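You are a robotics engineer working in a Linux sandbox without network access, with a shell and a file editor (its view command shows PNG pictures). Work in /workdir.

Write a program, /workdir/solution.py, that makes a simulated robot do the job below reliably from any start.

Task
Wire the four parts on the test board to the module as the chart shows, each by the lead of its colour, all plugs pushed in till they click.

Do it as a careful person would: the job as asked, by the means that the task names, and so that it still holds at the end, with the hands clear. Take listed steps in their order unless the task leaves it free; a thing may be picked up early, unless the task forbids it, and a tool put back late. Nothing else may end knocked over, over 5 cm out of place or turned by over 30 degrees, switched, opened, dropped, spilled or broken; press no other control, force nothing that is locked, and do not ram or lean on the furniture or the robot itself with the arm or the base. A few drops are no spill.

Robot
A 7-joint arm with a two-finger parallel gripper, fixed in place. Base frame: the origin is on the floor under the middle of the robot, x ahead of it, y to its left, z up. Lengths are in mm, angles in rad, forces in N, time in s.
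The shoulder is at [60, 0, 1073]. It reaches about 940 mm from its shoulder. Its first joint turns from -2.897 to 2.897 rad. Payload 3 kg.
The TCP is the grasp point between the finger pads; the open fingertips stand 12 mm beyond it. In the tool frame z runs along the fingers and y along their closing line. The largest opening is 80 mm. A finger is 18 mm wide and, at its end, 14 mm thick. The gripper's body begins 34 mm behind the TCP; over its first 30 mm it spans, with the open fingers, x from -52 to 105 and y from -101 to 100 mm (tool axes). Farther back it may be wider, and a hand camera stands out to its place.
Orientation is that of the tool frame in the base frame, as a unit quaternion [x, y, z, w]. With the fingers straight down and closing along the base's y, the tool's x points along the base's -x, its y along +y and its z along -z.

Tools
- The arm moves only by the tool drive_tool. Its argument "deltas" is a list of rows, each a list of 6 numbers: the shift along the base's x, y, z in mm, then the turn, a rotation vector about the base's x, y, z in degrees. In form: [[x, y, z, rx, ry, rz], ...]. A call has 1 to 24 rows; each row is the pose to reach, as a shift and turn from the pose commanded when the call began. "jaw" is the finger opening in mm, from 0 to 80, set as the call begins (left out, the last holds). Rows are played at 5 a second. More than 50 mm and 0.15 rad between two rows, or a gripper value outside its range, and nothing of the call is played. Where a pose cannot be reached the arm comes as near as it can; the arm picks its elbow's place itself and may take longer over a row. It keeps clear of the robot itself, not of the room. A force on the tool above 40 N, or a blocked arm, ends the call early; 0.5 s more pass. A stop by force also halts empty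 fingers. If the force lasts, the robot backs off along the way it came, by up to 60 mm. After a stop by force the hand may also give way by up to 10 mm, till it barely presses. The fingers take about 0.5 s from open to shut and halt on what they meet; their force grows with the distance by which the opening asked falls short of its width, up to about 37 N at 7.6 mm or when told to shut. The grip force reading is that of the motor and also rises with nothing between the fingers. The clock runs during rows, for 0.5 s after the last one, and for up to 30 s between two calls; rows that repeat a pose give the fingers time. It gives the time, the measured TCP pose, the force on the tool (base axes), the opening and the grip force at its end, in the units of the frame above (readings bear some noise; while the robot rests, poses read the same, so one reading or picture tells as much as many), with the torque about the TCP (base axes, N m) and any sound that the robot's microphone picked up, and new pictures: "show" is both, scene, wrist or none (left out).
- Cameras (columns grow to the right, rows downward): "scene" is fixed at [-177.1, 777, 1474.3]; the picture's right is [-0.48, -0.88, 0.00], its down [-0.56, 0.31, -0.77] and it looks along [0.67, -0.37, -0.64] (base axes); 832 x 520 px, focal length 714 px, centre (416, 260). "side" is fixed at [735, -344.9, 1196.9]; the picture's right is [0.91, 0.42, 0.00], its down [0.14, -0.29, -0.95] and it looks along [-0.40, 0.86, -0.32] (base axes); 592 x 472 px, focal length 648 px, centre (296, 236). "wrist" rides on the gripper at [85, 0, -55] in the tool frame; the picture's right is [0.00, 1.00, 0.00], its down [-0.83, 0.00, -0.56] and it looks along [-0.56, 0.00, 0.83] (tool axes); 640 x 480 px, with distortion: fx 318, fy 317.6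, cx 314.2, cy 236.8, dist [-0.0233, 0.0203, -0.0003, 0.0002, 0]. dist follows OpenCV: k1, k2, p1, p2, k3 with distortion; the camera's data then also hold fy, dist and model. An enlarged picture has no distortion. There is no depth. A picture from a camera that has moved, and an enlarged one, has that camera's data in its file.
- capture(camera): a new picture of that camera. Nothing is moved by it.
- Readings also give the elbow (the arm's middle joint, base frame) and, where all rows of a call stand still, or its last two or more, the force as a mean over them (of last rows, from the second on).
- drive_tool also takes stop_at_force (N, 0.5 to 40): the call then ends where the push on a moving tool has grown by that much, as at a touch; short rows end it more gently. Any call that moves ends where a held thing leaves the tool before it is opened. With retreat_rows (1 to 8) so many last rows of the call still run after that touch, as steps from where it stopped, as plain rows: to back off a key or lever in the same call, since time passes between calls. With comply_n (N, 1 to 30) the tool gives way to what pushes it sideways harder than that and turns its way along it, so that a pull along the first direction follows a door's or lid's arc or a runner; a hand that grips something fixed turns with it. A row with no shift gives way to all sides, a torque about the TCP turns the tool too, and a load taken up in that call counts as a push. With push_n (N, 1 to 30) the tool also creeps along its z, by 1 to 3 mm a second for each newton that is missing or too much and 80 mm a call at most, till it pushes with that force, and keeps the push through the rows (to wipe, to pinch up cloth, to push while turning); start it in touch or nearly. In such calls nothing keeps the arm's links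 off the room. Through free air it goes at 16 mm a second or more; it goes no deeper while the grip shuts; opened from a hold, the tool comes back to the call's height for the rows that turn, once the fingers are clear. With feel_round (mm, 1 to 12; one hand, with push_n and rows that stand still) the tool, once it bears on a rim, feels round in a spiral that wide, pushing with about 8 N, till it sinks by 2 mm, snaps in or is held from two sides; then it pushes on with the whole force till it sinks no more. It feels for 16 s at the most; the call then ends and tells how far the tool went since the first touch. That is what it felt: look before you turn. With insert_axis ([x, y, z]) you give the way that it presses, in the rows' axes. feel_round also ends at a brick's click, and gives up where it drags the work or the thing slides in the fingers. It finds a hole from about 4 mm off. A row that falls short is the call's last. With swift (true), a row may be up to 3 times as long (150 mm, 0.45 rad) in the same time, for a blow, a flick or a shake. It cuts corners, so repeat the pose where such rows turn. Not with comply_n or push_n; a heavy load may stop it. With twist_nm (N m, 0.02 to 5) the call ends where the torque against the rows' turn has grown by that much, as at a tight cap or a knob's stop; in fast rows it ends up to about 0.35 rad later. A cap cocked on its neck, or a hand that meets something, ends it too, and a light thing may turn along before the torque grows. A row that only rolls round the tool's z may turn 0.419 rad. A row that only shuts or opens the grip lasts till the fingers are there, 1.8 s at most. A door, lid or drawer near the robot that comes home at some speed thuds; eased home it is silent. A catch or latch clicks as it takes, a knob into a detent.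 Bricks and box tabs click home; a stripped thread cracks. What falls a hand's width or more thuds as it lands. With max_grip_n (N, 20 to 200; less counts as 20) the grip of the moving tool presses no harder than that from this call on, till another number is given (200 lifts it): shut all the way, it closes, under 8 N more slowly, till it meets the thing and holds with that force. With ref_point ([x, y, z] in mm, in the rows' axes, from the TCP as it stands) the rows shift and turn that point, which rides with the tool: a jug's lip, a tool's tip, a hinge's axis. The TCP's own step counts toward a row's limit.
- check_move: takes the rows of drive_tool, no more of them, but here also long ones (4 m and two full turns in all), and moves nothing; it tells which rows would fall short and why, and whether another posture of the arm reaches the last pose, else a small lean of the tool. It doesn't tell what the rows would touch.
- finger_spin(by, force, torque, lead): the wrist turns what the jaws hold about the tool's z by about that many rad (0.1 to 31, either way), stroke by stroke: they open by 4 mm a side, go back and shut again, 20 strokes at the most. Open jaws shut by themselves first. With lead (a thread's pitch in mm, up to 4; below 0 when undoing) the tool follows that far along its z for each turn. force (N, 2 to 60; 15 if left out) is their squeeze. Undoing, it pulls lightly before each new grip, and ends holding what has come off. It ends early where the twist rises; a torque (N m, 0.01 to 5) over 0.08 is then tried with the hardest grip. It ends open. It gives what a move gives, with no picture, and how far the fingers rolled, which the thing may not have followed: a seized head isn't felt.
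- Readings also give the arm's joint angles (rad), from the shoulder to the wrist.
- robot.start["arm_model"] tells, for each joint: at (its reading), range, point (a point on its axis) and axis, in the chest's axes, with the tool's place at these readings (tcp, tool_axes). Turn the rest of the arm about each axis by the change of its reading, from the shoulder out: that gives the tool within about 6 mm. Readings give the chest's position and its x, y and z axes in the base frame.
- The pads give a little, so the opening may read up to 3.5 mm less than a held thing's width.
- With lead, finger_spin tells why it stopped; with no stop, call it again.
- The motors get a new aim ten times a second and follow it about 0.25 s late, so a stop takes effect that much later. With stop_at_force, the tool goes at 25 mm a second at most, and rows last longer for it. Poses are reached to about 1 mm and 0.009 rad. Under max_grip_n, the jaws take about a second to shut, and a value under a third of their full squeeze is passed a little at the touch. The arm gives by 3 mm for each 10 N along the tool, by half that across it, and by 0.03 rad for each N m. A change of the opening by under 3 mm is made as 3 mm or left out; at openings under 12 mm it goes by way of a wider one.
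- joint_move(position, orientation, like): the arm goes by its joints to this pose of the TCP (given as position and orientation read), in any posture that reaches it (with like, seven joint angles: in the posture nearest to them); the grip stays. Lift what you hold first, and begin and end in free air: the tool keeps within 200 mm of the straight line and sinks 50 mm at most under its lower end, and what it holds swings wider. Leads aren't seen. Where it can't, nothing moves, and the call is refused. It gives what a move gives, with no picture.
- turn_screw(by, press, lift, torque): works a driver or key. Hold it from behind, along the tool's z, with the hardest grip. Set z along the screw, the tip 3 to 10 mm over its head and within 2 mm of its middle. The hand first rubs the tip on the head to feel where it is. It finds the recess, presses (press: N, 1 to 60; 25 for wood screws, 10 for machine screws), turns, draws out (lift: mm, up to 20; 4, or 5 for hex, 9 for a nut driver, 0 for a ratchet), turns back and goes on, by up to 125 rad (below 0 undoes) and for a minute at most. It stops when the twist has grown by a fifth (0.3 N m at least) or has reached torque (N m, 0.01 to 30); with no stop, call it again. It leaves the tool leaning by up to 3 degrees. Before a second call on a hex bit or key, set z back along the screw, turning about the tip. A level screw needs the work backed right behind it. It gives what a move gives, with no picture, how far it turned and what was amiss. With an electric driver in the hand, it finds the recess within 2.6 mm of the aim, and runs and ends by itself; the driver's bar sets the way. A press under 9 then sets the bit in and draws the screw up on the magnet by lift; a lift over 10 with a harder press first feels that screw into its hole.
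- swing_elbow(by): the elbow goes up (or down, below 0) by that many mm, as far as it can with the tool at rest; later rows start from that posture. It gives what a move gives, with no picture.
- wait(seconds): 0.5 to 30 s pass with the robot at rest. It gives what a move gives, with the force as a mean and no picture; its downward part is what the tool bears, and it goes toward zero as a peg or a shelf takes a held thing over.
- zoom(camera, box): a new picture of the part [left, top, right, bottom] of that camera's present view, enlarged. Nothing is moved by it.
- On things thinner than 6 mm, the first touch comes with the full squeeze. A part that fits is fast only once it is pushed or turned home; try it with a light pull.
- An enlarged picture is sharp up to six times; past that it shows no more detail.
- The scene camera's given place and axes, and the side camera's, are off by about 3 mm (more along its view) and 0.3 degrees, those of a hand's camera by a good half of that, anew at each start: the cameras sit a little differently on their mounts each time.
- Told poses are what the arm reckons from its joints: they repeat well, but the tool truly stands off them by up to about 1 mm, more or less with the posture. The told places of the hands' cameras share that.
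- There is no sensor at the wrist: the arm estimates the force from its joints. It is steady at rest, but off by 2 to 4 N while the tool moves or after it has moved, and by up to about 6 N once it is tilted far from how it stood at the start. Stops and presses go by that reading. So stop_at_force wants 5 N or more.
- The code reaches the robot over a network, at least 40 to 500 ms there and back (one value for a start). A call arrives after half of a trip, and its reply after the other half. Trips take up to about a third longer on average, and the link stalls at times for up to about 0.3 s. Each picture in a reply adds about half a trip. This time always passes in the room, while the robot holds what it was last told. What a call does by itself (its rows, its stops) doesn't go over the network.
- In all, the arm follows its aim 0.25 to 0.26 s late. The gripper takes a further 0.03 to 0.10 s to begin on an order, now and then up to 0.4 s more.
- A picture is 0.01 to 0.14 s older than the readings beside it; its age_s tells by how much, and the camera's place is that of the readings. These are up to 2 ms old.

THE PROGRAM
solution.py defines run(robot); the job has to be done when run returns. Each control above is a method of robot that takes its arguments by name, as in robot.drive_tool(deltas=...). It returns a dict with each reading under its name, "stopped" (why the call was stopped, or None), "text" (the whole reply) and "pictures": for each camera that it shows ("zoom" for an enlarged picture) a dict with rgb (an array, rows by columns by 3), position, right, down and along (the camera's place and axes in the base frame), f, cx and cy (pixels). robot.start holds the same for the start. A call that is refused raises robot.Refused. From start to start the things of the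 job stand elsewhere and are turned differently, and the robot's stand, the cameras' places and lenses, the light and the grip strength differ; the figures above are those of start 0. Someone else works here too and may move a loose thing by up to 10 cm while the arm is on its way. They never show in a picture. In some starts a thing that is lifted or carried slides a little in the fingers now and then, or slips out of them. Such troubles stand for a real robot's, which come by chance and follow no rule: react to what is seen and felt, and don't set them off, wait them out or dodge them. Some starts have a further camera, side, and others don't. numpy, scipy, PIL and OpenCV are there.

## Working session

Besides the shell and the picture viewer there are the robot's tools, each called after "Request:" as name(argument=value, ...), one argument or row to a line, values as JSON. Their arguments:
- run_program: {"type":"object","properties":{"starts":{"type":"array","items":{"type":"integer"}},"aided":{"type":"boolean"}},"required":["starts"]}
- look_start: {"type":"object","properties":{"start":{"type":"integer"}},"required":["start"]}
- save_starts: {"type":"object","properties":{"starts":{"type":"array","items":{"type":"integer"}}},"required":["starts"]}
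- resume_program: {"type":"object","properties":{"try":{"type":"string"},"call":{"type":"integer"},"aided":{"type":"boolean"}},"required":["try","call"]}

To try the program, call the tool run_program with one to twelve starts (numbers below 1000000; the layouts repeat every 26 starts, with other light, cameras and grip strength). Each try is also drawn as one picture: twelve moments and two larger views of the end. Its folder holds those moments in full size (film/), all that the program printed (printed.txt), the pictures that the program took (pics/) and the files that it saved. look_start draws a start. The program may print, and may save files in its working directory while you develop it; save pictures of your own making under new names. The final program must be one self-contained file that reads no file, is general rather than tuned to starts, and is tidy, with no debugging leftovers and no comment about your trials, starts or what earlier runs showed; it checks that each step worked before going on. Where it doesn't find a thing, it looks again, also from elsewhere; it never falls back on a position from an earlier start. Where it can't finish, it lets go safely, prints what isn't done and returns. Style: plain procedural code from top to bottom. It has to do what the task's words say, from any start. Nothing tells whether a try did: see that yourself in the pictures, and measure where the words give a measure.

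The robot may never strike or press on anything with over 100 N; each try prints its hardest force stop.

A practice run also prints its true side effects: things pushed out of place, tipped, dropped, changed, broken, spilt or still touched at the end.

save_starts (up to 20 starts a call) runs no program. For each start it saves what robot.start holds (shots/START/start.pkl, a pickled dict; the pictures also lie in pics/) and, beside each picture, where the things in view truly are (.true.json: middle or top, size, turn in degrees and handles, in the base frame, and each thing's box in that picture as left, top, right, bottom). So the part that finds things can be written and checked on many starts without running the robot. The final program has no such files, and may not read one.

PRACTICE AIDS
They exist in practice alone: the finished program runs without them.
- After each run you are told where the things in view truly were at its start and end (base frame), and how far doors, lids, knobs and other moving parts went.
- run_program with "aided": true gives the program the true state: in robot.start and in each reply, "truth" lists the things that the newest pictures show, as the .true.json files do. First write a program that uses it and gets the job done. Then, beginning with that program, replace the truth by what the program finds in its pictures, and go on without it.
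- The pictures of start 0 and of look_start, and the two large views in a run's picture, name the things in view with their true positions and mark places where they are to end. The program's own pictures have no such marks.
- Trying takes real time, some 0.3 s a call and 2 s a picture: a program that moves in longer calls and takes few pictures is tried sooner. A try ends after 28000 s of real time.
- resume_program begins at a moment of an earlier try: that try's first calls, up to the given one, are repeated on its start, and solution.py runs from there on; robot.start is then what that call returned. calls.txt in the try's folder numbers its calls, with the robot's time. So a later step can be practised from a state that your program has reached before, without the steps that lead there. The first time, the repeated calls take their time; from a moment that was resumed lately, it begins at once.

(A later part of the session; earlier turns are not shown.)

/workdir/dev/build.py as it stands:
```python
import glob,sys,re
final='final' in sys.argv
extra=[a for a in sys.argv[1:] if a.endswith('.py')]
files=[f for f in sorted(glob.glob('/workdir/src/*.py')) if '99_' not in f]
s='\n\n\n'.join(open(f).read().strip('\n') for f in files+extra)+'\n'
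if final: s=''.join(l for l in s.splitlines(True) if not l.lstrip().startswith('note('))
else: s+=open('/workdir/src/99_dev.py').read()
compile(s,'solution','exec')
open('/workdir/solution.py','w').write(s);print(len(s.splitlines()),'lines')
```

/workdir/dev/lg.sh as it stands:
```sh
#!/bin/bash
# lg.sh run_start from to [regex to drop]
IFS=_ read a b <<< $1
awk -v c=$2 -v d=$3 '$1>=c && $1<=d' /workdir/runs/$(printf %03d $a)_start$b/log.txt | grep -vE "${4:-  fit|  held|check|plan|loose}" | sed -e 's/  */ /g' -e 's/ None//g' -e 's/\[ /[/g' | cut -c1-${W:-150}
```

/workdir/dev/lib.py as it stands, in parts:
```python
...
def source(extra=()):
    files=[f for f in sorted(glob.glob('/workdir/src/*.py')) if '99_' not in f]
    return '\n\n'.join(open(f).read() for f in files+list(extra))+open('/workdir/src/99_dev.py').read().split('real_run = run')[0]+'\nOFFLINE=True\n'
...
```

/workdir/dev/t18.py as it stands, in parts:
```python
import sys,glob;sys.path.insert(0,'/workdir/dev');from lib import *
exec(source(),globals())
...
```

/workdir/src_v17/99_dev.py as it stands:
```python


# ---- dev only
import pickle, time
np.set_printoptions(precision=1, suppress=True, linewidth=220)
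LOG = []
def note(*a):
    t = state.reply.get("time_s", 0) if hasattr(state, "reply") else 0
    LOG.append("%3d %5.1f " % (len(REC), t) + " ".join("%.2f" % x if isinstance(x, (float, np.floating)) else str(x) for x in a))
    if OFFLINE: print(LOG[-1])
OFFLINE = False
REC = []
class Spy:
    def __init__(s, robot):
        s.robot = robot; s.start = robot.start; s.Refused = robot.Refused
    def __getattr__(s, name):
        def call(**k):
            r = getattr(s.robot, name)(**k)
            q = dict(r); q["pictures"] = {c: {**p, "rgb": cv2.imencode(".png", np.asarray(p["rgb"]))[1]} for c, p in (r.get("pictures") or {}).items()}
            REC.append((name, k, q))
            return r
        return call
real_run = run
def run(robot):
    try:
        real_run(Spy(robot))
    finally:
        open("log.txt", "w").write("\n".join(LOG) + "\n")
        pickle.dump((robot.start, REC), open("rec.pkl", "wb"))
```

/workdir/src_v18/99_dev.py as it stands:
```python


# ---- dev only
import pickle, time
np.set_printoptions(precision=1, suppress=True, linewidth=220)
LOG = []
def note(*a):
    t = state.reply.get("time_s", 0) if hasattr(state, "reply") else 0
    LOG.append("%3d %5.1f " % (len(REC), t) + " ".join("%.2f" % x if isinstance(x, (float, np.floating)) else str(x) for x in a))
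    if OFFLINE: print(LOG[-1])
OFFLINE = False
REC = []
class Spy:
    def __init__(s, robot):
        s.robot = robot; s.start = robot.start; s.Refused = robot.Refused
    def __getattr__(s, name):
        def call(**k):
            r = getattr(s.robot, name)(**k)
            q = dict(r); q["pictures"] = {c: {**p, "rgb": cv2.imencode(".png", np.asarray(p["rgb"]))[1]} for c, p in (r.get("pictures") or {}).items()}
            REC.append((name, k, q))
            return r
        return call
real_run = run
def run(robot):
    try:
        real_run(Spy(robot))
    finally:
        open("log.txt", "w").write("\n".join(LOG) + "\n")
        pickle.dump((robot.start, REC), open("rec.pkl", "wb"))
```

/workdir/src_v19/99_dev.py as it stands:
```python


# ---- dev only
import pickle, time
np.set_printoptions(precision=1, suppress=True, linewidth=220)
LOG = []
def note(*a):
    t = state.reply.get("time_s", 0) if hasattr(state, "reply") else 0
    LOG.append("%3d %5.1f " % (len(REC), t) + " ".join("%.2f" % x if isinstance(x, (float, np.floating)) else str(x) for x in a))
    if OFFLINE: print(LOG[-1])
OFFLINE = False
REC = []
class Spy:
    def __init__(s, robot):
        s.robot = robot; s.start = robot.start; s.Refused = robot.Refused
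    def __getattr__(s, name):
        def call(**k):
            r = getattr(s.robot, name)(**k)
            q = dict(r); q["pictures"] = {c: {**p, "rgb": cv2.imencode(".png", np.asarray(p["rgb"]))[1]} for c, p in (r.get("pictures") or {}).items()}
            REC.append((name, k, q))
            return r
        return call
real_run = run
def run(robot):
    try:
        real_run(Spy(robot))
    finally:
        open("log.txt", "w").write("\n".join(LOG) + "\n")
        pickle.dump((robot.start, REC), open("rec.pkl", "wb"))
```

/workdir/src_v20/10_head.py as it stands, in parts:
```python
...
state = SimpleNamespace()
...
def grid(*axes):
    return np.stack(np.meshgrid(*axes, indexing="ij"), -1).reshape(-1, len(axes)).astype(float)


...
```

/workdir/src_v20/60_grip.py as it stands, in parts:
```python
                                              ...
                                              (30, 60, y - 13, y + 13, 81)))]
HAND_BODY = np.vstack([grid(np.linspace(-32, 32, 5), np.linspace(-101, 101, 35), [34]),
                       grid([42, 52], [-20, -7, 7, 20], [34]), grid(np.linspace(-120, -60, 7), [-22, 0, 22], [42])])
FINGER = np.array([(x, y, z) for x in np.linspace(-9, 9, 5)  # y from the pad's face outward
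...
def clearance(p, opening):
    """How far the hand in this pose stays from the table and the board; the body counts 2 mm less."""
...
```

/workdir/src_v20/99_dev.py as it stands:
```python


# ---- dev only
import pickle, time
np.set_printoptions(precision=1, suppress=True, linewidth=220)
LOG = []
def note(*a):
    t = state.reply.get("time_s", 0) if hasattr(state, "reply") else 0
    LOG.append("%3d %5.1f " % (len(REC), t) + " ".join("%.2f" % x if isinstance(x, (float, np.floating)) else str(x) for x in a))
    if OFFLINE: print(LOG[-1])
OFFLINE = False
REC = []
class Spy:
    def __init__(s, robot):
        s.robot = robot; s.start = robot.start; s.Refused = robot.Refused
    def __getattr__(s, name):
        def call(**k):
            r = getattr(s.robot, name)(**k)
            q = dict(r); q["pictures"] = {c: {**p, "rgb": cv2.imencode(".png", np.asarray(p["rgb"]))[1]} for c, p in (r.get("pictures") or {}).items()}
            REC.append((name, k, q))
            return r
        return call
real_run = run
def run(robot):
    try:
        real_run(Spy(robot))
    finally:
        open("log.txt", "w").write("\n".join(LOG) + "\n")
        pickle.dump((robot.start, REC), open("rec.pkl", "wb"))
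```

```bash
cd /workdir && W=200 dev/lg.sh 65_151 17 90 ' fit | held |pushed|aim|check|plan ' | head -90; cat runs/067_start177/calls.txt | awk '{printf "%s:%s:%s ", $1,$2,substr($4,1,2)}' | cut -c1-2500
```

```text
 17 24.9 play 13 {'jaw': 60.0} -> [-11.8 28.7 111.6 -82.5 -0.1 -0.1] F [0.2 0.2 1.3] gap 60.00 
 19 26.6 play 5 {'jaw': 60.0} -> [-74.1 79.2 67.1 -82.8 0.1 -0. ] F [0.6 0.3 0.8] gap 60.00 
 20 26.6 plug red [-73.8 78. 6.4 -79.1 0.2 0.8] for 255.00
 22 26.6 grip [-77.1 81.5 18.1 -79.2 -4.8 12.8] 21.86 [3. 0. -12.3 0. 5. 0. ] 1 crowd 0
 23 29.1 play 3 {'jaw': 21.86} -> [-84.2 82.6 45.6 -79.3 -4.7 12.8] F [0.1 -0.4 1.9] gap 22.00 
 24 31.4 play 9 {'stop_at_force': 9} -> [-76.5 81.4 18.3 -79.3 -4.7 12.8] F [-0.3 0.3 -0.1] gap 22.00 
 25 33.2 play 3 {'jaw': 0.0} -> [-76.7 81.4 19.3 -79.3 -4.7 12.8] F [-1.1 -0.2 4.4] gap 15.70 
 26 34.8 play 5 {} -> [-84.7 82.2 75.3 -79.2 0.1 0.2] F [0.3 0.4 0.6] gap 15.10 
 27 38.0 play 13 {} -> [-43.2 255.1 53.2 -0.2 -5. 0.1] F [0.5 -0.1 1.4] gap 15.10 
 29 39.1 play 2 {} -> [-27.8 254.4 55.5 -0.6 -4.7 4.2] F [0.5 0.2 1.7] gap 15.10 
 30 41.1 play 7 {} -> [-22.9 254.7 54.9 -0.6 -4.4 4.1] F [-4. 0.1 2.8] gap 15.10 
 31 42.7 play 5 {} -> [-20.4 255. 55.2 -0.4 -4.2 4. ] F [-13.1 -0.9 4.4] gap 15.10 
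 32 44.0 play 4 {} -> [-15.8 255.1 55.1 -0.4 -4.3 4.1] F [-10.5 -2. 3. ] gap 15.10 snap 
 33 45.2 play 3 {} -> [-15.7 255.1 55.2 -0.3 -4. 3.9] F [-17.9 -4.3 5.3] gap 15.10 
 34 46.2 play 2 {} -> [-15.6 255. 55.2 -0.3 -3.9 3.8] F [-20.3 -4.5 5.8] gap 15.10 
 35 47.2 play 2 {} -> [-15.7 254.9 55.2 -0.2 -3.8 3.9] F [-3.2 -0.9 2.5] gap 15.10 
 36 48.5 play 3 {'jaw': 25.0} -> [-15.7 254.9 55.2 -0.2 -3.8 3.9] F [0.1 -0.5 1.5] gap 25.20 
 37 49.9 play 4 {} -> [-17.9 252. 95.2 -0.2 -3.8 3.9] F [-0.2 0.4 -0.2] gap 25.20 
 38 52.7 play 11 {'jaw': 80.0} -> [-120. -0.2 299.9 0.2 19.7 0.2] F [1.5 -0.4 1.1] gap 80.00 
 39 52.7 loose yellow [(array([-234.7, 56.4, 7. , -105. ]), 1.0), (array([-185.5, 47.6, 7. , -112.5]), 1.0)]
 39 52.7 loose red [(array([-132.5, 70. , 7. , -82.5]), 1.0)]
 39 52.7 loose green [(array([-126.5, 7.5, 7. , 60. ]), 1.0), (array([-81.8, -14.5, 7. , 60. ]), 1.0)]
 39 52.7 loose blue [(array([-286.2, 0.7, 7. , 60. ]), 1.0), (array([-242.1, -23.1, 7. , 60. ]), 1.0)]
 40 56.5 play 13 {'jaw': 60.0} -> [-70.2 22.1 107.2 -82.7 0. 0. ] F [0.1 0.1 1.5] gap 60.00 
 42 58.2 play 5 {'jaw': 60.0} -> [-132.3 73.2 67.1 -82.6 0. 0. ] F [-0.3 0.8 0.7] gap 60.00 
 43 58.2 plug red [-132.9 70.8 8.4 -84.4 2.4 -89.5] for 21.00
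 45 58.2 grip [-136.1 73.5 18.8 -84.4 -0. -19. ] 20.00 [3. 0. -10. 0. 0. 0.] 10 crowd 0
 46 60.4 play 4 {'jaw': 20.0} -> [-111.5 76. 53.7 -84.4 -0. -18.8] F [1.9 -0.1 0.4] gap 20.00 
 47 61.7 play 8 {'stop_at_force': 9} -> [-113.5 75.4 46.6 -84.6 0.2 -18.3] F [0.3 -1.1 3. ] gap 20.00 stopped in row 4: the force on the tool passed its limit at 40 N (the 
 48 62.6 play 2 {} -> [-113.7 75.5 45.3 -84.4 0.1 -18. ] F [-0.9 -1.9 1.5] gap 20.00 
 49 63.6 play 2 {} -> [-114.7 76. 43.6 -84.5 0.2 -18.3] F [-0.3 -0.4 1.7] gap 20.00 
 50 64.6 play 2 {} -> [-115.2 75.4 41.4 -84.7 0. -17.9] F [-2.9 0.5 3.4] gap 20.00 
 51 65.6 play 2 {} -> [-115.1 75.3 40.9 -84.7 -0.2 -17.8] F [1.3 -0.9 0.4] gap 20.00 
 52 66.5 play 2 {} -> [-107.5 76.4 65.3 -84.2 -0. -19.3] F [0.4 -0.8 0.1] gap 20.00 
 52 66.5 TROUBLE the fingers did not get down to the plug
 53 67.7 play 3 {} -> [-107.7 76.6 105. -84.4 -0.1 -19.3] F [1. -0.1 0. ] gap 20.00 
 54 71.1 play 14 {'jaw': 80.0} -> [-120. 0.2 300.1 0.1 20. -0.2] F [-0. -0.8 -0.3] gap 80.00 
 55 71.1 loose yellow [(array([-234.5, 56.3, 7. , -105. ]), 1.0), (array([-185.5, 47.6, 7. , -105. ]), 1.0)]
 55 71.1 loose red [(array([-132.5, 70.6, 7. , -82.5]), 1.0)]
 55 71.1 loose green [(array([-126.7, 7.1, 7. , 60. ]), 1.0), (array([-81.8, -14.7, 7. , 60. ]), 1.0)]
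 55 71.1 loose blue [(array([-286. , 0.7, 7. , 60. ]), 1.0), (array([-242.4, -23.5, 7. , 60. ]), 1.0)]
 56 74.9 play 13 {'jaw': 60.0} -> [-179.7 8.5 106.7 -82.5 -0.1 -0.2] F [-0.4 -0.8 0.7] gap 60.00 
 58 76.6 play 5 {'jaw': 60.0} -> [-132.6 73.8 66.8 -82.5 -0.1 -0.2] F [0.3 -0. 0. ] gap 60.00 
 59 76.6 plug red [-133.1 71. 8.4 -84.3 2.1 -90. ] for 21.00
 60 76.6 grip [-130.1 70.3 18.8 -84.3 0. 19. ] 20.00 [-1. 0. -10. 0. 0. 0.] 10 crowd 0
 61 78.7 play 4 {'jaw': 20.0} -> [-154.8 68.1 53.5 -84.2 -0.1 19. ] F [1. 1.6 1.5] gap 20.00 
 62 80.9 play 8 {'stop_at_force': 9} -> [-145.7 68.9 27.6 -84.3 -0.1 18.9] F [1.1 2.3 1.2] gap 20.00 
 63 83.7 play 11 {} -> [-129.1 70.4 20.5 -84.2 -0.1 19.2] F [2.2 -0.4 4.5] gap 20.60 
 64 85.0 play 3 {'jaw': 0.0} -> [-128.3 70.3 21.9 -84.4 0.2 19.1] F [1.8 0.8 7.1] gap 15.10 
 65 86.8 play 6 {} -> [-140.3 69.7 75. -84.3 -0.3 -0. ] F [0. 0. 0.8] gap 15.10 
 66 90.4 play 15 {} -> [-38.3 21.5 52. -0.3 -0. -0.3] F [0.6 0.1 0.2] gap 15.10 
 68 91.5 play 2 {} -> [-24.6 21.2 55.8 0.4 -0.4 -4. ] F [-0.6 -0.8 0.4] gap 15.10 
 69 93.5 play 7 {} -> [-18.6 22. 55.3 0.3 -0.2 -3.9] F [-7.1 -0.4 2.5] gap 15.10 
 70 94.9 play 4 {} -> [-16.4 21.8 55.4 0.4 0. -4. ] F [-12. 0.1 3.8] gap 15.10 
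 71 96.3 play 4 {} -> [-11.6 22.1 55.3 0.4 0. -4. ] F [-10.3 -0.7 3.5] gap 15.10 snap 
 72 97.7 play 4 {} -> [-11.5 22.1 55.4 0.4 0.3 -4.1] F [-19.9 -1.8 7. ] gap 15.10 
 73 98.6 play 2 {} -> [-11.5 22.1 55.4 0.4 0.3 -4.1] F [-1.4 -0.4 0.9] gap 15.10 
 74 99.8 play 3 {'jaw': 25.0} -> [-11.5 22.1 55.4 0.4 0.3 -4.1] F [-0.8 -0.1 0.8] gap 24.90 
 75 101.2 play 4 {} -> [-11.4 25.6 95.2 0.4 0.3 -4.1] F [1.3 0.6 1.2] gap 24.90 
 76 103.3 play 8 {'jaw': 80.0} -> [-120.3 -0.5 300. 0.3 19.9 -0.1] F [-0.1 -0.3 0.4] gap 80.00 
 77 103.3 loose yellow [(array([-235.2, 56.7, 7. , -105. ]), 1.0), (array([-186.2, 46.5, 7. , -112.5]), 1.0)]
 77 103.3 loose green [(array([-126.9, 7.1, 7. , 60. ]), 1.0), (array([-82.1, -14.3, 7. , 60. ]), 1.0)]
 77 103.3 loose blue [(array([-286.5, 0.7, 7. , 60. ]), 1.0), (array([-242.7, -23.5, 7. , 60. ]), 1.0)]
 78 106.4 play 10 {'jaw': 60.0} -> [-102.3 60.7 107.5 60. -0. -0.3] F [-0.9 1.1 0.3] gap 60.00 
 80 108.1 play 4 {'jaw': 60.0} -> [-83.6 -17.8 67.4 59.9 -0. 0.2] F [-1.3 0.8 -0.1] gap 60.00 
 81 108.1 plug green [-83.8 -15.7 7.2 63.8 1.5 -0.6] for -255.00
 82 108.1 grip [-87.6 -18.9 18. 63.9 -8.5 -10.7] 21.80 [3. 0. -11.5 0. 10. 0. ] 1 crowd 0
 83 110.2 play 3 {'jaw': 21.8} -> [-94.2 -20.3 44.9 63.7 -8.4 -10.5] F [-0.9 0.1 0.8] gap 22.00 
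 84 112.3 play 8 {'stop_at_force': 9} -> [-87.2 -18.8 17.9 63.7 -8.4 -10.5] F [2. 1.8 1.7] gap 22.00 
 85 113.7 play 3 {'jaw': 0.0} -> [-87.2 -18.8 18.4 63.7 -8.4 -10.5] F [-0.1 1.1 2.1] gap 15.40 
 87 116.3 play 4 {} -> [-94.6 -20.2 104.9 64. -3. -3.5] F [1.1 -0.4 -0.3] gap 0.00 
 88 119.7 play 12 {'jaw': 80.0} -> [-120.2 0.2 300.7 -0.1 19.9 0. ] F [1.4 -0.4 0.6] gap 80.00 
 89 119.7 loose yellow [(array([-234.5, 56.2, 7. , -105. ]), 1.0), (array([-185.4, 46.8, 7. , -112.5]), 1.0)]
 89 119.7 loose green [(array([-128.6, 7.1, 7. , 67.5]), 1.0), (array([-87.5, -14.1, 7. , 67.5]), 1.0)]
 89 119.7 loose blue [(array([-286. , -1.4, 7. , 60. ]), 1.0), (array([-242.4, -24. , 7. , 60. ]), 1.0)]
 90 123.2 play 11 {'jaw': 60.0} -> [-16.2 15.8 107.3 67.4 -0. -0.3] F [-0.1 0.6 -0.5] gap 60.00 
1:5.4:dr 2:5.4:ca 3:8.3:dr 4:8.4:ca 5:10.4:dr 6:10.5:zo 7:12.5:dr 8:12.6:zo 9:15.6:dr 10:15.7:zo 11:18.3:dr 12:18.3:ca 13:20.5:dr 14:20.6:ca 15:22.6:dr 16:22.7:ca 17:26.6:dr 18:26.6:zo 19:28.0:dr 20:28.0:zo 21:28.7:ch 22:30.4:dr 23:32.7:dr 24:34.0:dr 25:35.8:dr 26:38.9:dr 27:39.0:zo 28:40.0:dr 29:42.0:dr 30:43.3:dr 31:44.6:dr 32:46.0:dr 33:46.9:dr 34:47.9:dr 35:49.0:dr 36:50.3:dr 37:53.1:dr 38:53.1:ca 39:57.1:dr 40:57.1:zo 41:58.5:dr 42:58.5:zo 43:59.1:ch 44:59.2:ch 45:60.6:dr 46:62.4:dr 47:63.4:dr 48:64.7:dr 49:65.7:dr 50:66.6:dr 51:67.9:dr 52:69.0:dr 53:70.2:dr 54:74.1:dr 55:74.2:ca 56:78.1:dr 57:78.1:zo 58:79.5:dr 59:79.6:zo 60:80.2:ch 61:81.6:dr 62:83.8:dr 63:86.5:dr 64:87.9:dr 65:89.6:dr 66:93.2:dr 67:93.2:zo 68:94.2:dr 69:96.2:dr 70:97.5:dr 71:98.9:dr 72:100.2:dr 73:101.1:dr 74:102.7:dr 75:103.8:dr 76:106.0:dr 77:106.0:ca 78:109.0:dr 79:109.1:zo 80:110.6:dr 81:110.7:zo 82:111.3:ch 83:112.6:dr 84:114.9:dr 85:116.3:dr 86:117.8:dr 87:121.0:dr 88:121.0:zo 89:122.0:dr 90:124.0:dr 91:125.3:dr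 92:126.6:dr 93:127.8:dr 94:128.7:dr 95:130.1:dr 96:131.2:dr 97:133.9:dr 98:135.5:jo 99:135.6:ca 100:139.0:dr 101:139.1:zo 102:140.7:dr 103:140.7:zo 104:141.3:ch 105:142.5:dr 106:144.8:dr 107:146.2:dr 108:147.7:dr 109:150.8:dr 110:150.9:zo 111:151.9:dr 112:153.8:dr 113:155.2:dr 114:156.5:dr 115:157.8:dr 116:158.8:dr 117:160.1:dr 118:161.3:dr 119:163.4:dr 120:163.5:ca 121:167.7:dr 122:167.8:zo 123:169.2:dr 124:169.2:zo 125:169.7:ch 126:170.9:dr 127:173.2:dr 128:174.6:dr 129:176.1:dr 130:180.6:dr 131:180.6:zo 132:181.6:dr 133:183.6:dr 134:184.9:dr 135:186.3:dr 136:187.6:dr 137:188.5:dr 138:189.5:dr 139:190.8:dr 140:192.2:dr 141:194.3:dr 142:196.6:jo 143:196.6:ca 144:201.0:dr 145:201.1:zo 146:202.5:dr 147:202.6:zo 148:203.1:ch 149:204.3:dr 150:206.6:dr 151:208.0:dr 152:209.5:dr 153:213.8:dr 154:213.8:zo 155:214.8:dr 156:216.8:dr 157:218.1:dr 158:219.4:dr 159:220.8:dr 160:221.7:dr 161:223.1:dr 162:224.4:dr 163:226.8:dr 164:228.9:jo 165:228.9:ca 166:231.6:dr 167:231.7:zo 168:233.1:dr 169:233.1:zo 170:233.7:ch 171:234.9:dr 172:237.0:dr 173:238.4:dr 174:239.9:dr 175:242.9:dr 176:242.9:zo 177:243.9:dr 178:245.9:dr 179:247.2:dr 180:248.5:dr 181:249.9:dr 182:250.8:dr 183:252.0:dr 184:253.3:dr 185:255.4:dr 186:255.5:ca 187:259.8:dr 188:259.8:zo 189:261.2:dr 190:261.2:zo 191:261.8:ch 192:263.0:dr 193:265.1:dr 194:266.4:dr 195:268.0:dr 196:272.4:dr 197:272.5:zo 198:273.5:dr 199:275.4:dr 200:276.8:dr 201:278.1:dr 202:279.4:dr 203:280.4:dr 204:281.3:dr 205:282.5:dr 206:283.6:dr 207:2
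```

View /workdir/runs/067_start177/film.png

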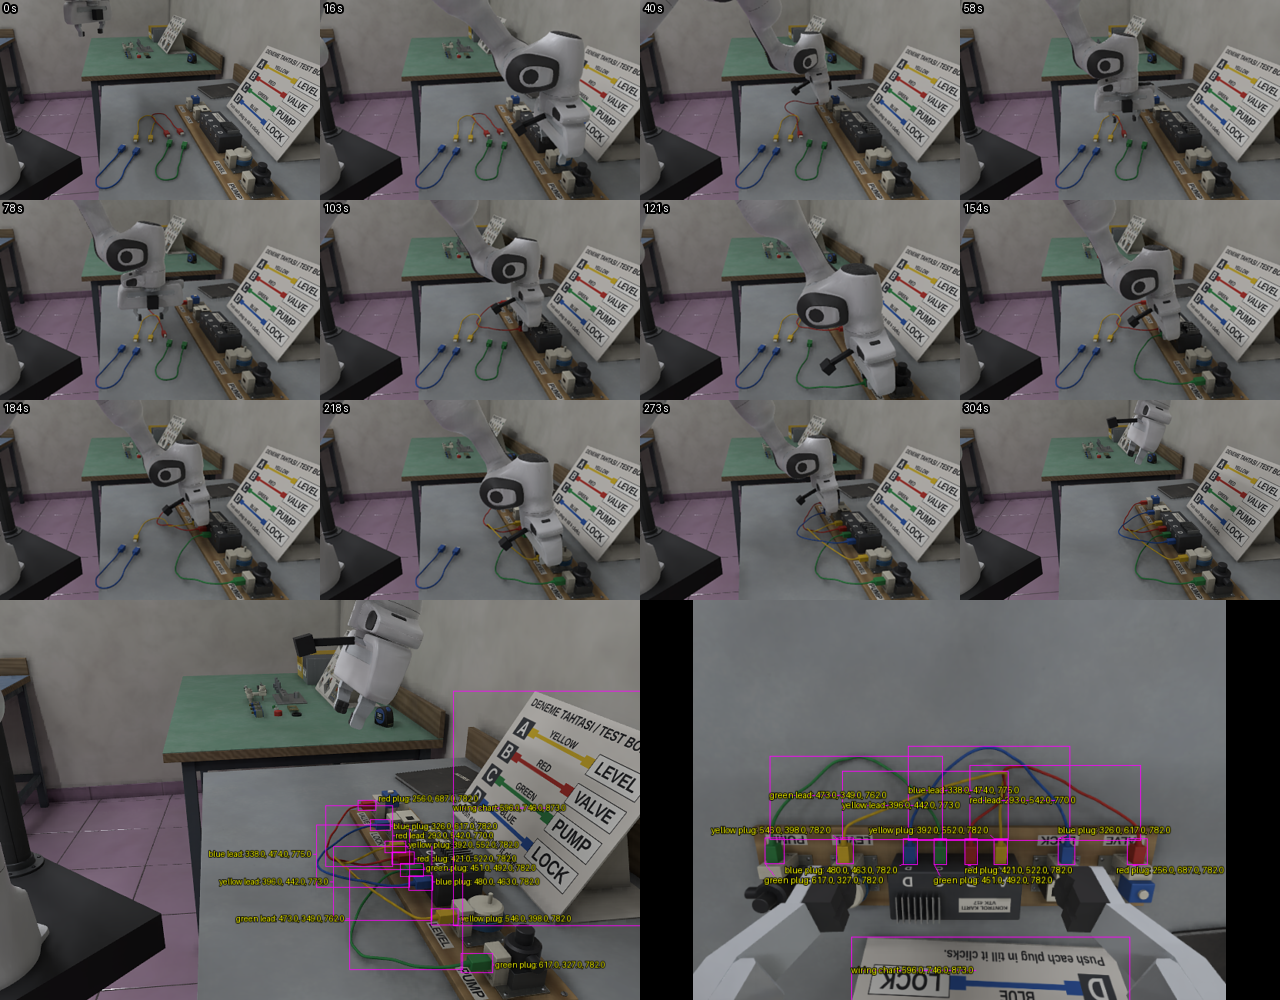

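```bash
cd /workdir && cat > dev/t22.py <<'E'
import sys,glob,re;sys.path.insert(0,'/workdir/dev');from lib import *
exec(source(),globals())
state.seated=set()
OLD=HAND_BODY
SIDES=np.vstack([grid(np.linspace(-32,32,5),[-101,101],range(42,83,8)),grid([-32,32],np.linspace(-76,76,7),range(42,83,8))])
for f in sorted(glob.glob('runs/0[3456]*_start*/log.txt')):
    for l in open(f):
        if 'at 40 N' in l and ' play ' in l:
            m=re.search(r'-> \[([^\]]*)\].*gap (\S+)',l);p=np.array([float(x) for x in m[1].split()]);g=float(m[2])
            HAND_BODY=OLD;a=clearance(p,g);HAND_BODY=np.vstack([OLD,SIDES]);b=clearance(p,g)
            print(f[5:-8],re.sub(r'\s+',' ',l[:l.index('stopped')]),'| %.1f %.1f'%(a,b))
E
python3 dev/t22.py
```

```text
033_start47  45 66.8 play 11 {} -> [-123.1 74.8 24.8 -88.3 -0.2 -18.5] F [ 1.9 -0.1 1. ] gap 20.00  | 6.3 -0.5
040_start71  24 35.9 play 3 {'jaw': 0.0} -> [ -82. 99.4 20.5 -102.1 -9. 12.2] F [-0.6 1.1 2.1] gap 15.10  | 0.9 0.9
040_start76  88 157.6 play 3 {'jaw': 0.0} -> [-166.5 38.2 21.6 112.5 0.1 19.5] F [ 1.6 -0.2 2.6] gap 24.80  | 2.0 2.0
042_start78  11 117.1 play 13 {'push_n': 7} -> [-68.8 12.8 26.2 -0.3 -0.4 -0.2] F [-1.9 0.8 2. ] gap 0.10  | 14.6 14.6
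065_start151  47 61.7 play 8 {'stop_at_force': 9} -> [-113.5 75.4 46.6 -84.6 0.2 -18.3] F [ 0.3 -1.1 3. ] gap 20.00  | 2.4 -2.6
```

```bash
cd /workdir && python3 - <<'E'
p='src/60_grip.py'; s=open(p).read()
old='''HAND_BODY = np.vstack([grid(np.linspace(-32, 32, 5), np.linspace(-101, 101, 35), [34]),
'''
new=old+'''                       grid(np.linspace(-32, 32, 5), [-101, 101], range(42, 83, 8)),
                       grid([-32, 32], np.linspace(-76, 76, 7), range(42, 83, 8)),
'''
assert old in s
open(p,'w').write(s.replace(old,new))
E
python3 dev/build.py; cat dev/e14.py
```

```text
1503 lines
# dev stress test: the fingers open at a random moment of a carry
real_carry = carry
RNG = []
DROPS = [0]
def carry(held, *targets):
    if not RNG:
        RNG.append(np.random.default_rng(int(state.robot.start["pictures"]["scene"]["rgb"][:50].sum())))
    rng = RNG[0]
    far = np.linalg.norm((targets[-1] - hand())[:3]) > 65
    if far and DROPS[0] < 4 and rng.random() < (0.45 if targets[-1][2] < 70 else 0.1):
        DROPS[0] += 1
        pts = [hand(), *targets]
        path = np.vstack([np.linspace(a, b, int(np.linalg.norm((b - a)[:3]) / 10) + 2)[1:] for a, b in zip(pts, pts[1:])])
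        k = min(int(len(path) * rng.random() ** 0.6), len(path) - 1)
        drive(*path[k % 3:k + 1:3], step=40)
        note("EV drop at", np.round(hand()[:4]))
        set_jaw(24)
        raise Trouble("injected drop")
    real_carry(held, *targets)
```

Request:
run_program(
  starts=[151,177,47,158,174,159],
)

```text
start 151: the program ran to its end; ended at 306 s after 219 calls; force stops 0; side effects: none; picture: runs/068_start151/film.png
truly, at the start (base frame, mm): red lead middle [236.0, 561.0, 744.0]; red plug middle [338.0, 518.0, 747.0], turned -124.0 degrees; red plug middle [307.0, 478.0, 747.0], turned -127.0 degrees; blue lead middle [296.0, 221.0, 743.0]; blue plug middle [289.0, 330.0, 747.0], turned 16.0 degrees; blue plug middle [241.0, 316.0, 747.0], turned 16.0 degrees; yellow lead middle [203.0, 495.0, 744.0]; yellow plug middle [280.0, 419.0, 747.0], turned -146.0 degrees; yellow plug middle [239.0, 392.0, 747.0], turned -148.0 degrees; green lead middle [407.0, 337.0, 743.0]; green plug middle [396.0, 446.0, 747.0], turned 19.0 degrees; green plug middle [349.0, 429.0, 747.0], turned 19.0 degrees
truly, at the end (base frame, mm): red lead middle [293.0, 543.0, 769.0]; red plug middle [256.0, 687.0, 782.0], turned -45.0 degrees; red plug middle [421.0, 522.0, 782.0], turned -45.0 degrees; blue lead middle [339.0, 474.0, 774.0]; blue plug middle [481.0, 462.0, 782.0], turned -45.0 degrees; blue plug middle [327.0, 617.0, 782.0], turned -45.0 degrees; yellow lead middle [396.0, 442.0, 772.0]; yellow plug middle [392.0, 552.0, 781.0], turned -45.0 degrees; yellow plug middle [546.0, 397.0, 782.0], turned -46.0 degrees; green lead middle [473.0, 349.0, 761.0]; green plug middle [617.0, 327.0, 782.0], turned -45.0 degrees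; green plug middle [451.0, 492.0, 782.0], turned -45.0 degrees; wiring chart middle [597.0, 746.0, 873.0], turned -48.0 degrees
Done: all plugs are in their sockets.

start 177: the program ran to its end; ended at 282 s after 205 calls; force stops 0; side effects: none; picture: runs/068_start177/film.png
truly, at the start (base frame, mm): red lead middle [236.0, 561.0, 744.0]; red plug middle [338.0, 518.0, 747.0], turned -124.0 degrees; red plug middle [306.0, 479.0, 747.0], turned -127.0 degrees; blue lead middle [295.0, 221.0, 743.0]; blue plug middle [289.0, 330.0, 747.0], turned 16.0 degrees; blue plug middle [241.0, 316.0, 747.0], turned 16.0 degrees; yellow lead middle [203.0, 495.0, 744.0]; yellow plug middle [280.0, 419.0, 747.0], turned -146.0 degrees; yellow plug middle [239.0, 392.0, 747.0], turned -148.0 degrees; green lead middle [407.0, 338.0, 743.0]; green plug middle [396.0, 446.0, 747.0], turned 19.0 degrees; green plug middle [349.0, 430.0, 747.0], turned 19.0 degrees
truly, at the end (base frame, mm): red lead middle [294.0, 542.0, 770.0]; red plug middle [256.0, 687.0, 782.0], turned -44.0 degrees; red plug middle [421.0, 522.0, 782.0], turned -45.0 degrees; blue lead middle [338.0, 474.0, 775.0]; blue plug middle [480.0, 463.0, 782.0], turned -45.0 degrees; blue plug middle [326.0, 617.0, 782.0], turned -45.0 degrees; yellow lead middle [396.0, 442.0, 773.0]; yellow plug middle [392.0, 552.0, 782.0], turned -45.0 degrees; yellow plug middle [546.0, 398.0, 782.0], turned -46.0 degrees; green lead middle [473.0, 349.0, 762.0]; green plug middle [617.0, 327.0, 782.0], turned -45.0 degrees; green plug middle [451.0, 492.0, 782.0], turned -45.0 degrees; wiring chart middle [596.0, 746.0, 873.0], turned -48.0 degrees
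Done: all plugs are in their sockets.

start 47: the program ran to its end; ended at 361 s after 238 calls; force stops 0; side effects: none; picture: runs/068_start47/film.png
truly, at the start (base frame, mm): red lead middle [236.0, 561.0, 744.0]; red plug middle [338.0, 518.0, 747.0], turned -124.0 degrees; red plug middle [307.0, 478.0, 747.0], turned -127.0 degrees; blue lead middle [296.0, 221.0, 743.0]; blue plug middle [289.0, 330.0, 747.0], turned 16.0 degrees; blue plug middle [241.0, 316.0, 747.0], turned 16.0 degrees; yellow lead middle [203.0, 495.0, 744.0]; yellow plug middle [280.0, 419.0, 747.0], turned -146.0 degrees; yellow plug middle [239.0, 392.0, 747.0], turned -148.0 degrees; green lead middle [407.0, 337.0, 743.0]; green plug middle [396.0, 446.0, 747.0], turned 19.0 degrees; green plug middle [349.0, 429.0, 747.0], turned 19.0 degrees
truly, at the end (base frame, mm): red lead middle [291.0, 542.0, 766.0]; red plug middle [256.0, 687.0, 782.0], turned -44.0 degrees; red plug middle [421.0, 522.0, 782.0], turned -45.0 degrees; blue lead middle [340.0, 474.0, 768.0]; blue plug middle [481.0, 462.0, 782.0], turned -45.0 degrees; blue plug middle [327.0, 617.0, 782.0], turned -45.0 degrees; yellow lead middle [395.0, 438.0, 770.0]; yellow plug middle [392.0, 551.0, 782.0], turned -45.0 degrees; yellow plug middle [546.0, 397.0, 782.0], turned -46.0 degrees; green lead middle [473.0, 349.0, 761.0]; green plug middle [617.0, 327.0, 782.0], turned -45.0 degrees; green plug middle [451.0, 492.0, 782.0], turned -45.0 degrees; wiring chart middle [597.0, 746.0, 873.0], turned -48.0 degrees
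Trying again: the plug was lost or held back on the way
Done: all plugs are in their sockets.

start 158: the program ran to its end; ended at 339 s after 233 calls; force stops 0; side effects: none; picture: runs/068_start158/film.png
truly, at the start (base frame, mm): red lead middle [387.0, 535.0, 743.0]; red plug middle [483.0, 483.0, 747.0], turned -130.0 degrees; red plug middle [450.0, 445.0, 747.0], turned -132.0 degrees; blue lead middle [481.0, 220.0, 743.0]; blue plug middle [482.0, 329.0, 747.0], turned 13.0 degrees; blue plug middle [433.0, 318.0, 747.0], turned 13.0 degrees; yellow lead middle [299.0, 606.0, 744.0]; yellow plug middle [331.0, 508.0, 747.0], turned -177.0 degrees; yellow plug middle [303.0, 494.0, 747.0], turned -167.0 degrees; green lead middle [623.0, 262.0, 743.0]; green plug middle [598.0, 368.0, 747.0], turned 27.0 degrees; green plug middle [553.0, 346.0, 747.0], turned 27.0 degrees
truly, at the end (base frame, mm): red lead middle [417.0, 546.0, 763.0]; red plug middle [397.0, 687.0, 782.0], turned -44.0 degrees; red plug middle [563.0, 522.0, 782.0], turned -45.0 degrees; blue lead middle [481.0, 475.0, 766.0]; blue plug middle [622.0, 462.0, 782.0], turned -45.0 degrees; blue plug middle [468.0, 617.0, 782.0], turned -45.0 degrees; yellow lead middle [572.0, 422.0, 768.0]; yellow plug middle [533.0, 552.0, 782.0], turned -45.0 degrees; yellow plug middle [687.0, 397.0, 782.0], turned -45.0 degrees; green lead middle [614.0, 348.0, 761.0]; green plug middle [758.0, 327.0, 782.0], turned -45.0 degrees; green plug middle [593.0, 492.0, 782.0], turned -45.0 degrees; wiring chart middle [779.0, 651.0, 873.0], turned -43.0 degrees
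Trying again: the plug was lost or held back on the way
Trying again: the fingers did not get down to the plug
Done: all plugs are in their sockets.

start 174: the program ran to its end; ended at 430 s after 236 calls; force stops 0; side effects: none; picture: runs/068_start174/film.png
truly, at the start (base frame, mm): red lead middle [317.0, 524.0, 745.0]; red plug middle [418.0, 496.0, 747.0], turned -111.0 degrees; red plug middle [400.0, 449.0, 747.0], turned -111.0 degrees; blue lead middle [479.0, 238.0, 743.0]; blue plug middle [397.0, 310.0, 747.0], turned 61.0 degrees; blue plug middle [373.0, 266.0, 747.0], turned 61.0 degrees; yellow lead middle [244.0, 542.0, 743.0]; yellow plug middle [323.0, 466.0, 747.0], turned -147.0 degrees; yellow plug middle [280.0, 439.0, 747.0], turned -147.0 degrees; green lead middle [571.0, 306.0, 743.0]; green plug middle [524.0, 405.0, 747.0], turned 39.0 degrees; green plug middle [485.0, 373.0, 747.0], turned 39.0 degrees
truly, at the end (base frame, mm): red lead middle [346.0, 547.0, 761.0]; red plug middle [327.0, 687.0, 782.0], turned -44.0 degrees; red plug middle [492.0, 522.0, 782.0], turned -45.0 degrees; blue lead middle [413.0, 473.0, 768.0]; blue plug middle [552.0, 462.0, 782.0], turned -45.0 degrees; blue plug middle [397.0, 617.0, 782.0], turned -45.0 degrees; yellow lead middle [475.0, 412.0, 762.0]; yellow plug middle [462.0, 552.0, 782.0], turned -45.0 degrees; yellow plug middle [617.0, 397.0, 782.0], turned -45.0 degrees; green lead middle [553.0, 348.0, 767.0]; green plug middle [687.0, 327.0, 782.0], turned -45.0 degrees; green plug middle [522.0, 492.0, 782.0], turned 135.0 degrees; wiring chart middle [737.0, 631.0, 873.0], turned -50.0 degrees
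Trying again: the plug was lost or held back on the way
Done: all plugs are in their sockets.

start 159: the program ran to its end; ended at 319 s after 205 calls; force stops 0; side effects: none; picture: runs/068_start159/film.png
truly, at the start (base frame, mm): red lead middle [386.0, 554.0, 743.0]; red plug middle [488.0, 515.0, 747.0], turned -124.0 degrees; red plug middle [460.0, 473.0, 747.0], turned -124.0 degrees; blue lead middle [586.0, 168.0, 743.0]; blue plug middle [539.0, 267.0, 747.0], turned 39.0 degrees; blue plug middle [500.0, 235.0, 747.0], turned 39.0 degrees; yellow lead middle [337.0, 426.0, 743.0]; yellow plug middle [431.0, 371.0, 747.0], turned -134.0 degrees; yellow plug middle [396.0, 335.0, 747.0], turned -134.0 degrees; green lead middle [653.0, 292.0, 743.0]; green plug middle [599.0, 387.0, 747.0], turned 43.0 degrees; green plug middle [562.0, 353.0, 747.0], turned 43.0 degrees
truly, at the end (base frame, mm): red lead middle [453.0, 509.0, 762.0]; red plug middle [433.0, 652.0, 782.0], turned -45.0 degrees; red plug middle [598.0, 486.0, 782.0], turned -45.0 degrees; blue lead middle [519.0, 439.0, 765.0]; blue plug middle [658.0, 427.0, 782.0], turned -45.0 degrees; blue plug middle [503.0, 581.0, 782.0], turned -45.0 degrees; yellow lead middle [581.0, 375.0, 767.0]; yellow plug middle [569.0, 516.0, 782.0], turned -45.0 degrees; yellow plug middle [723.0, 362.0, 782.0], turned -45.0 degrees; green lead middle [662.0, 313.0, 767.0]; green plug middle [793.0, 291.0, 782.0], turned -45.0 degrees; green plug middle [628.0, 457.0, 782.0], turned 135.0 degrees; wiring chart middle [764.0, 718.0, 873.0], turned -42.0 degrees
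Done: all plugs are in their sockets.
```

```bash
cd /workdir && for r in 47 158 174; do echo == $r; grep -v -E ' fit | held |pushed|aim|check|plan |loose' runs/068_start$r/log.txt | grep -B7 -A3 -E "TROUBLE the plug was lost" | tr -s ' ' | cut -c1-170; done; python3 dev/build.py dev/e14.py
```

```text
== 47
== 158
== 174
1524 lines
```

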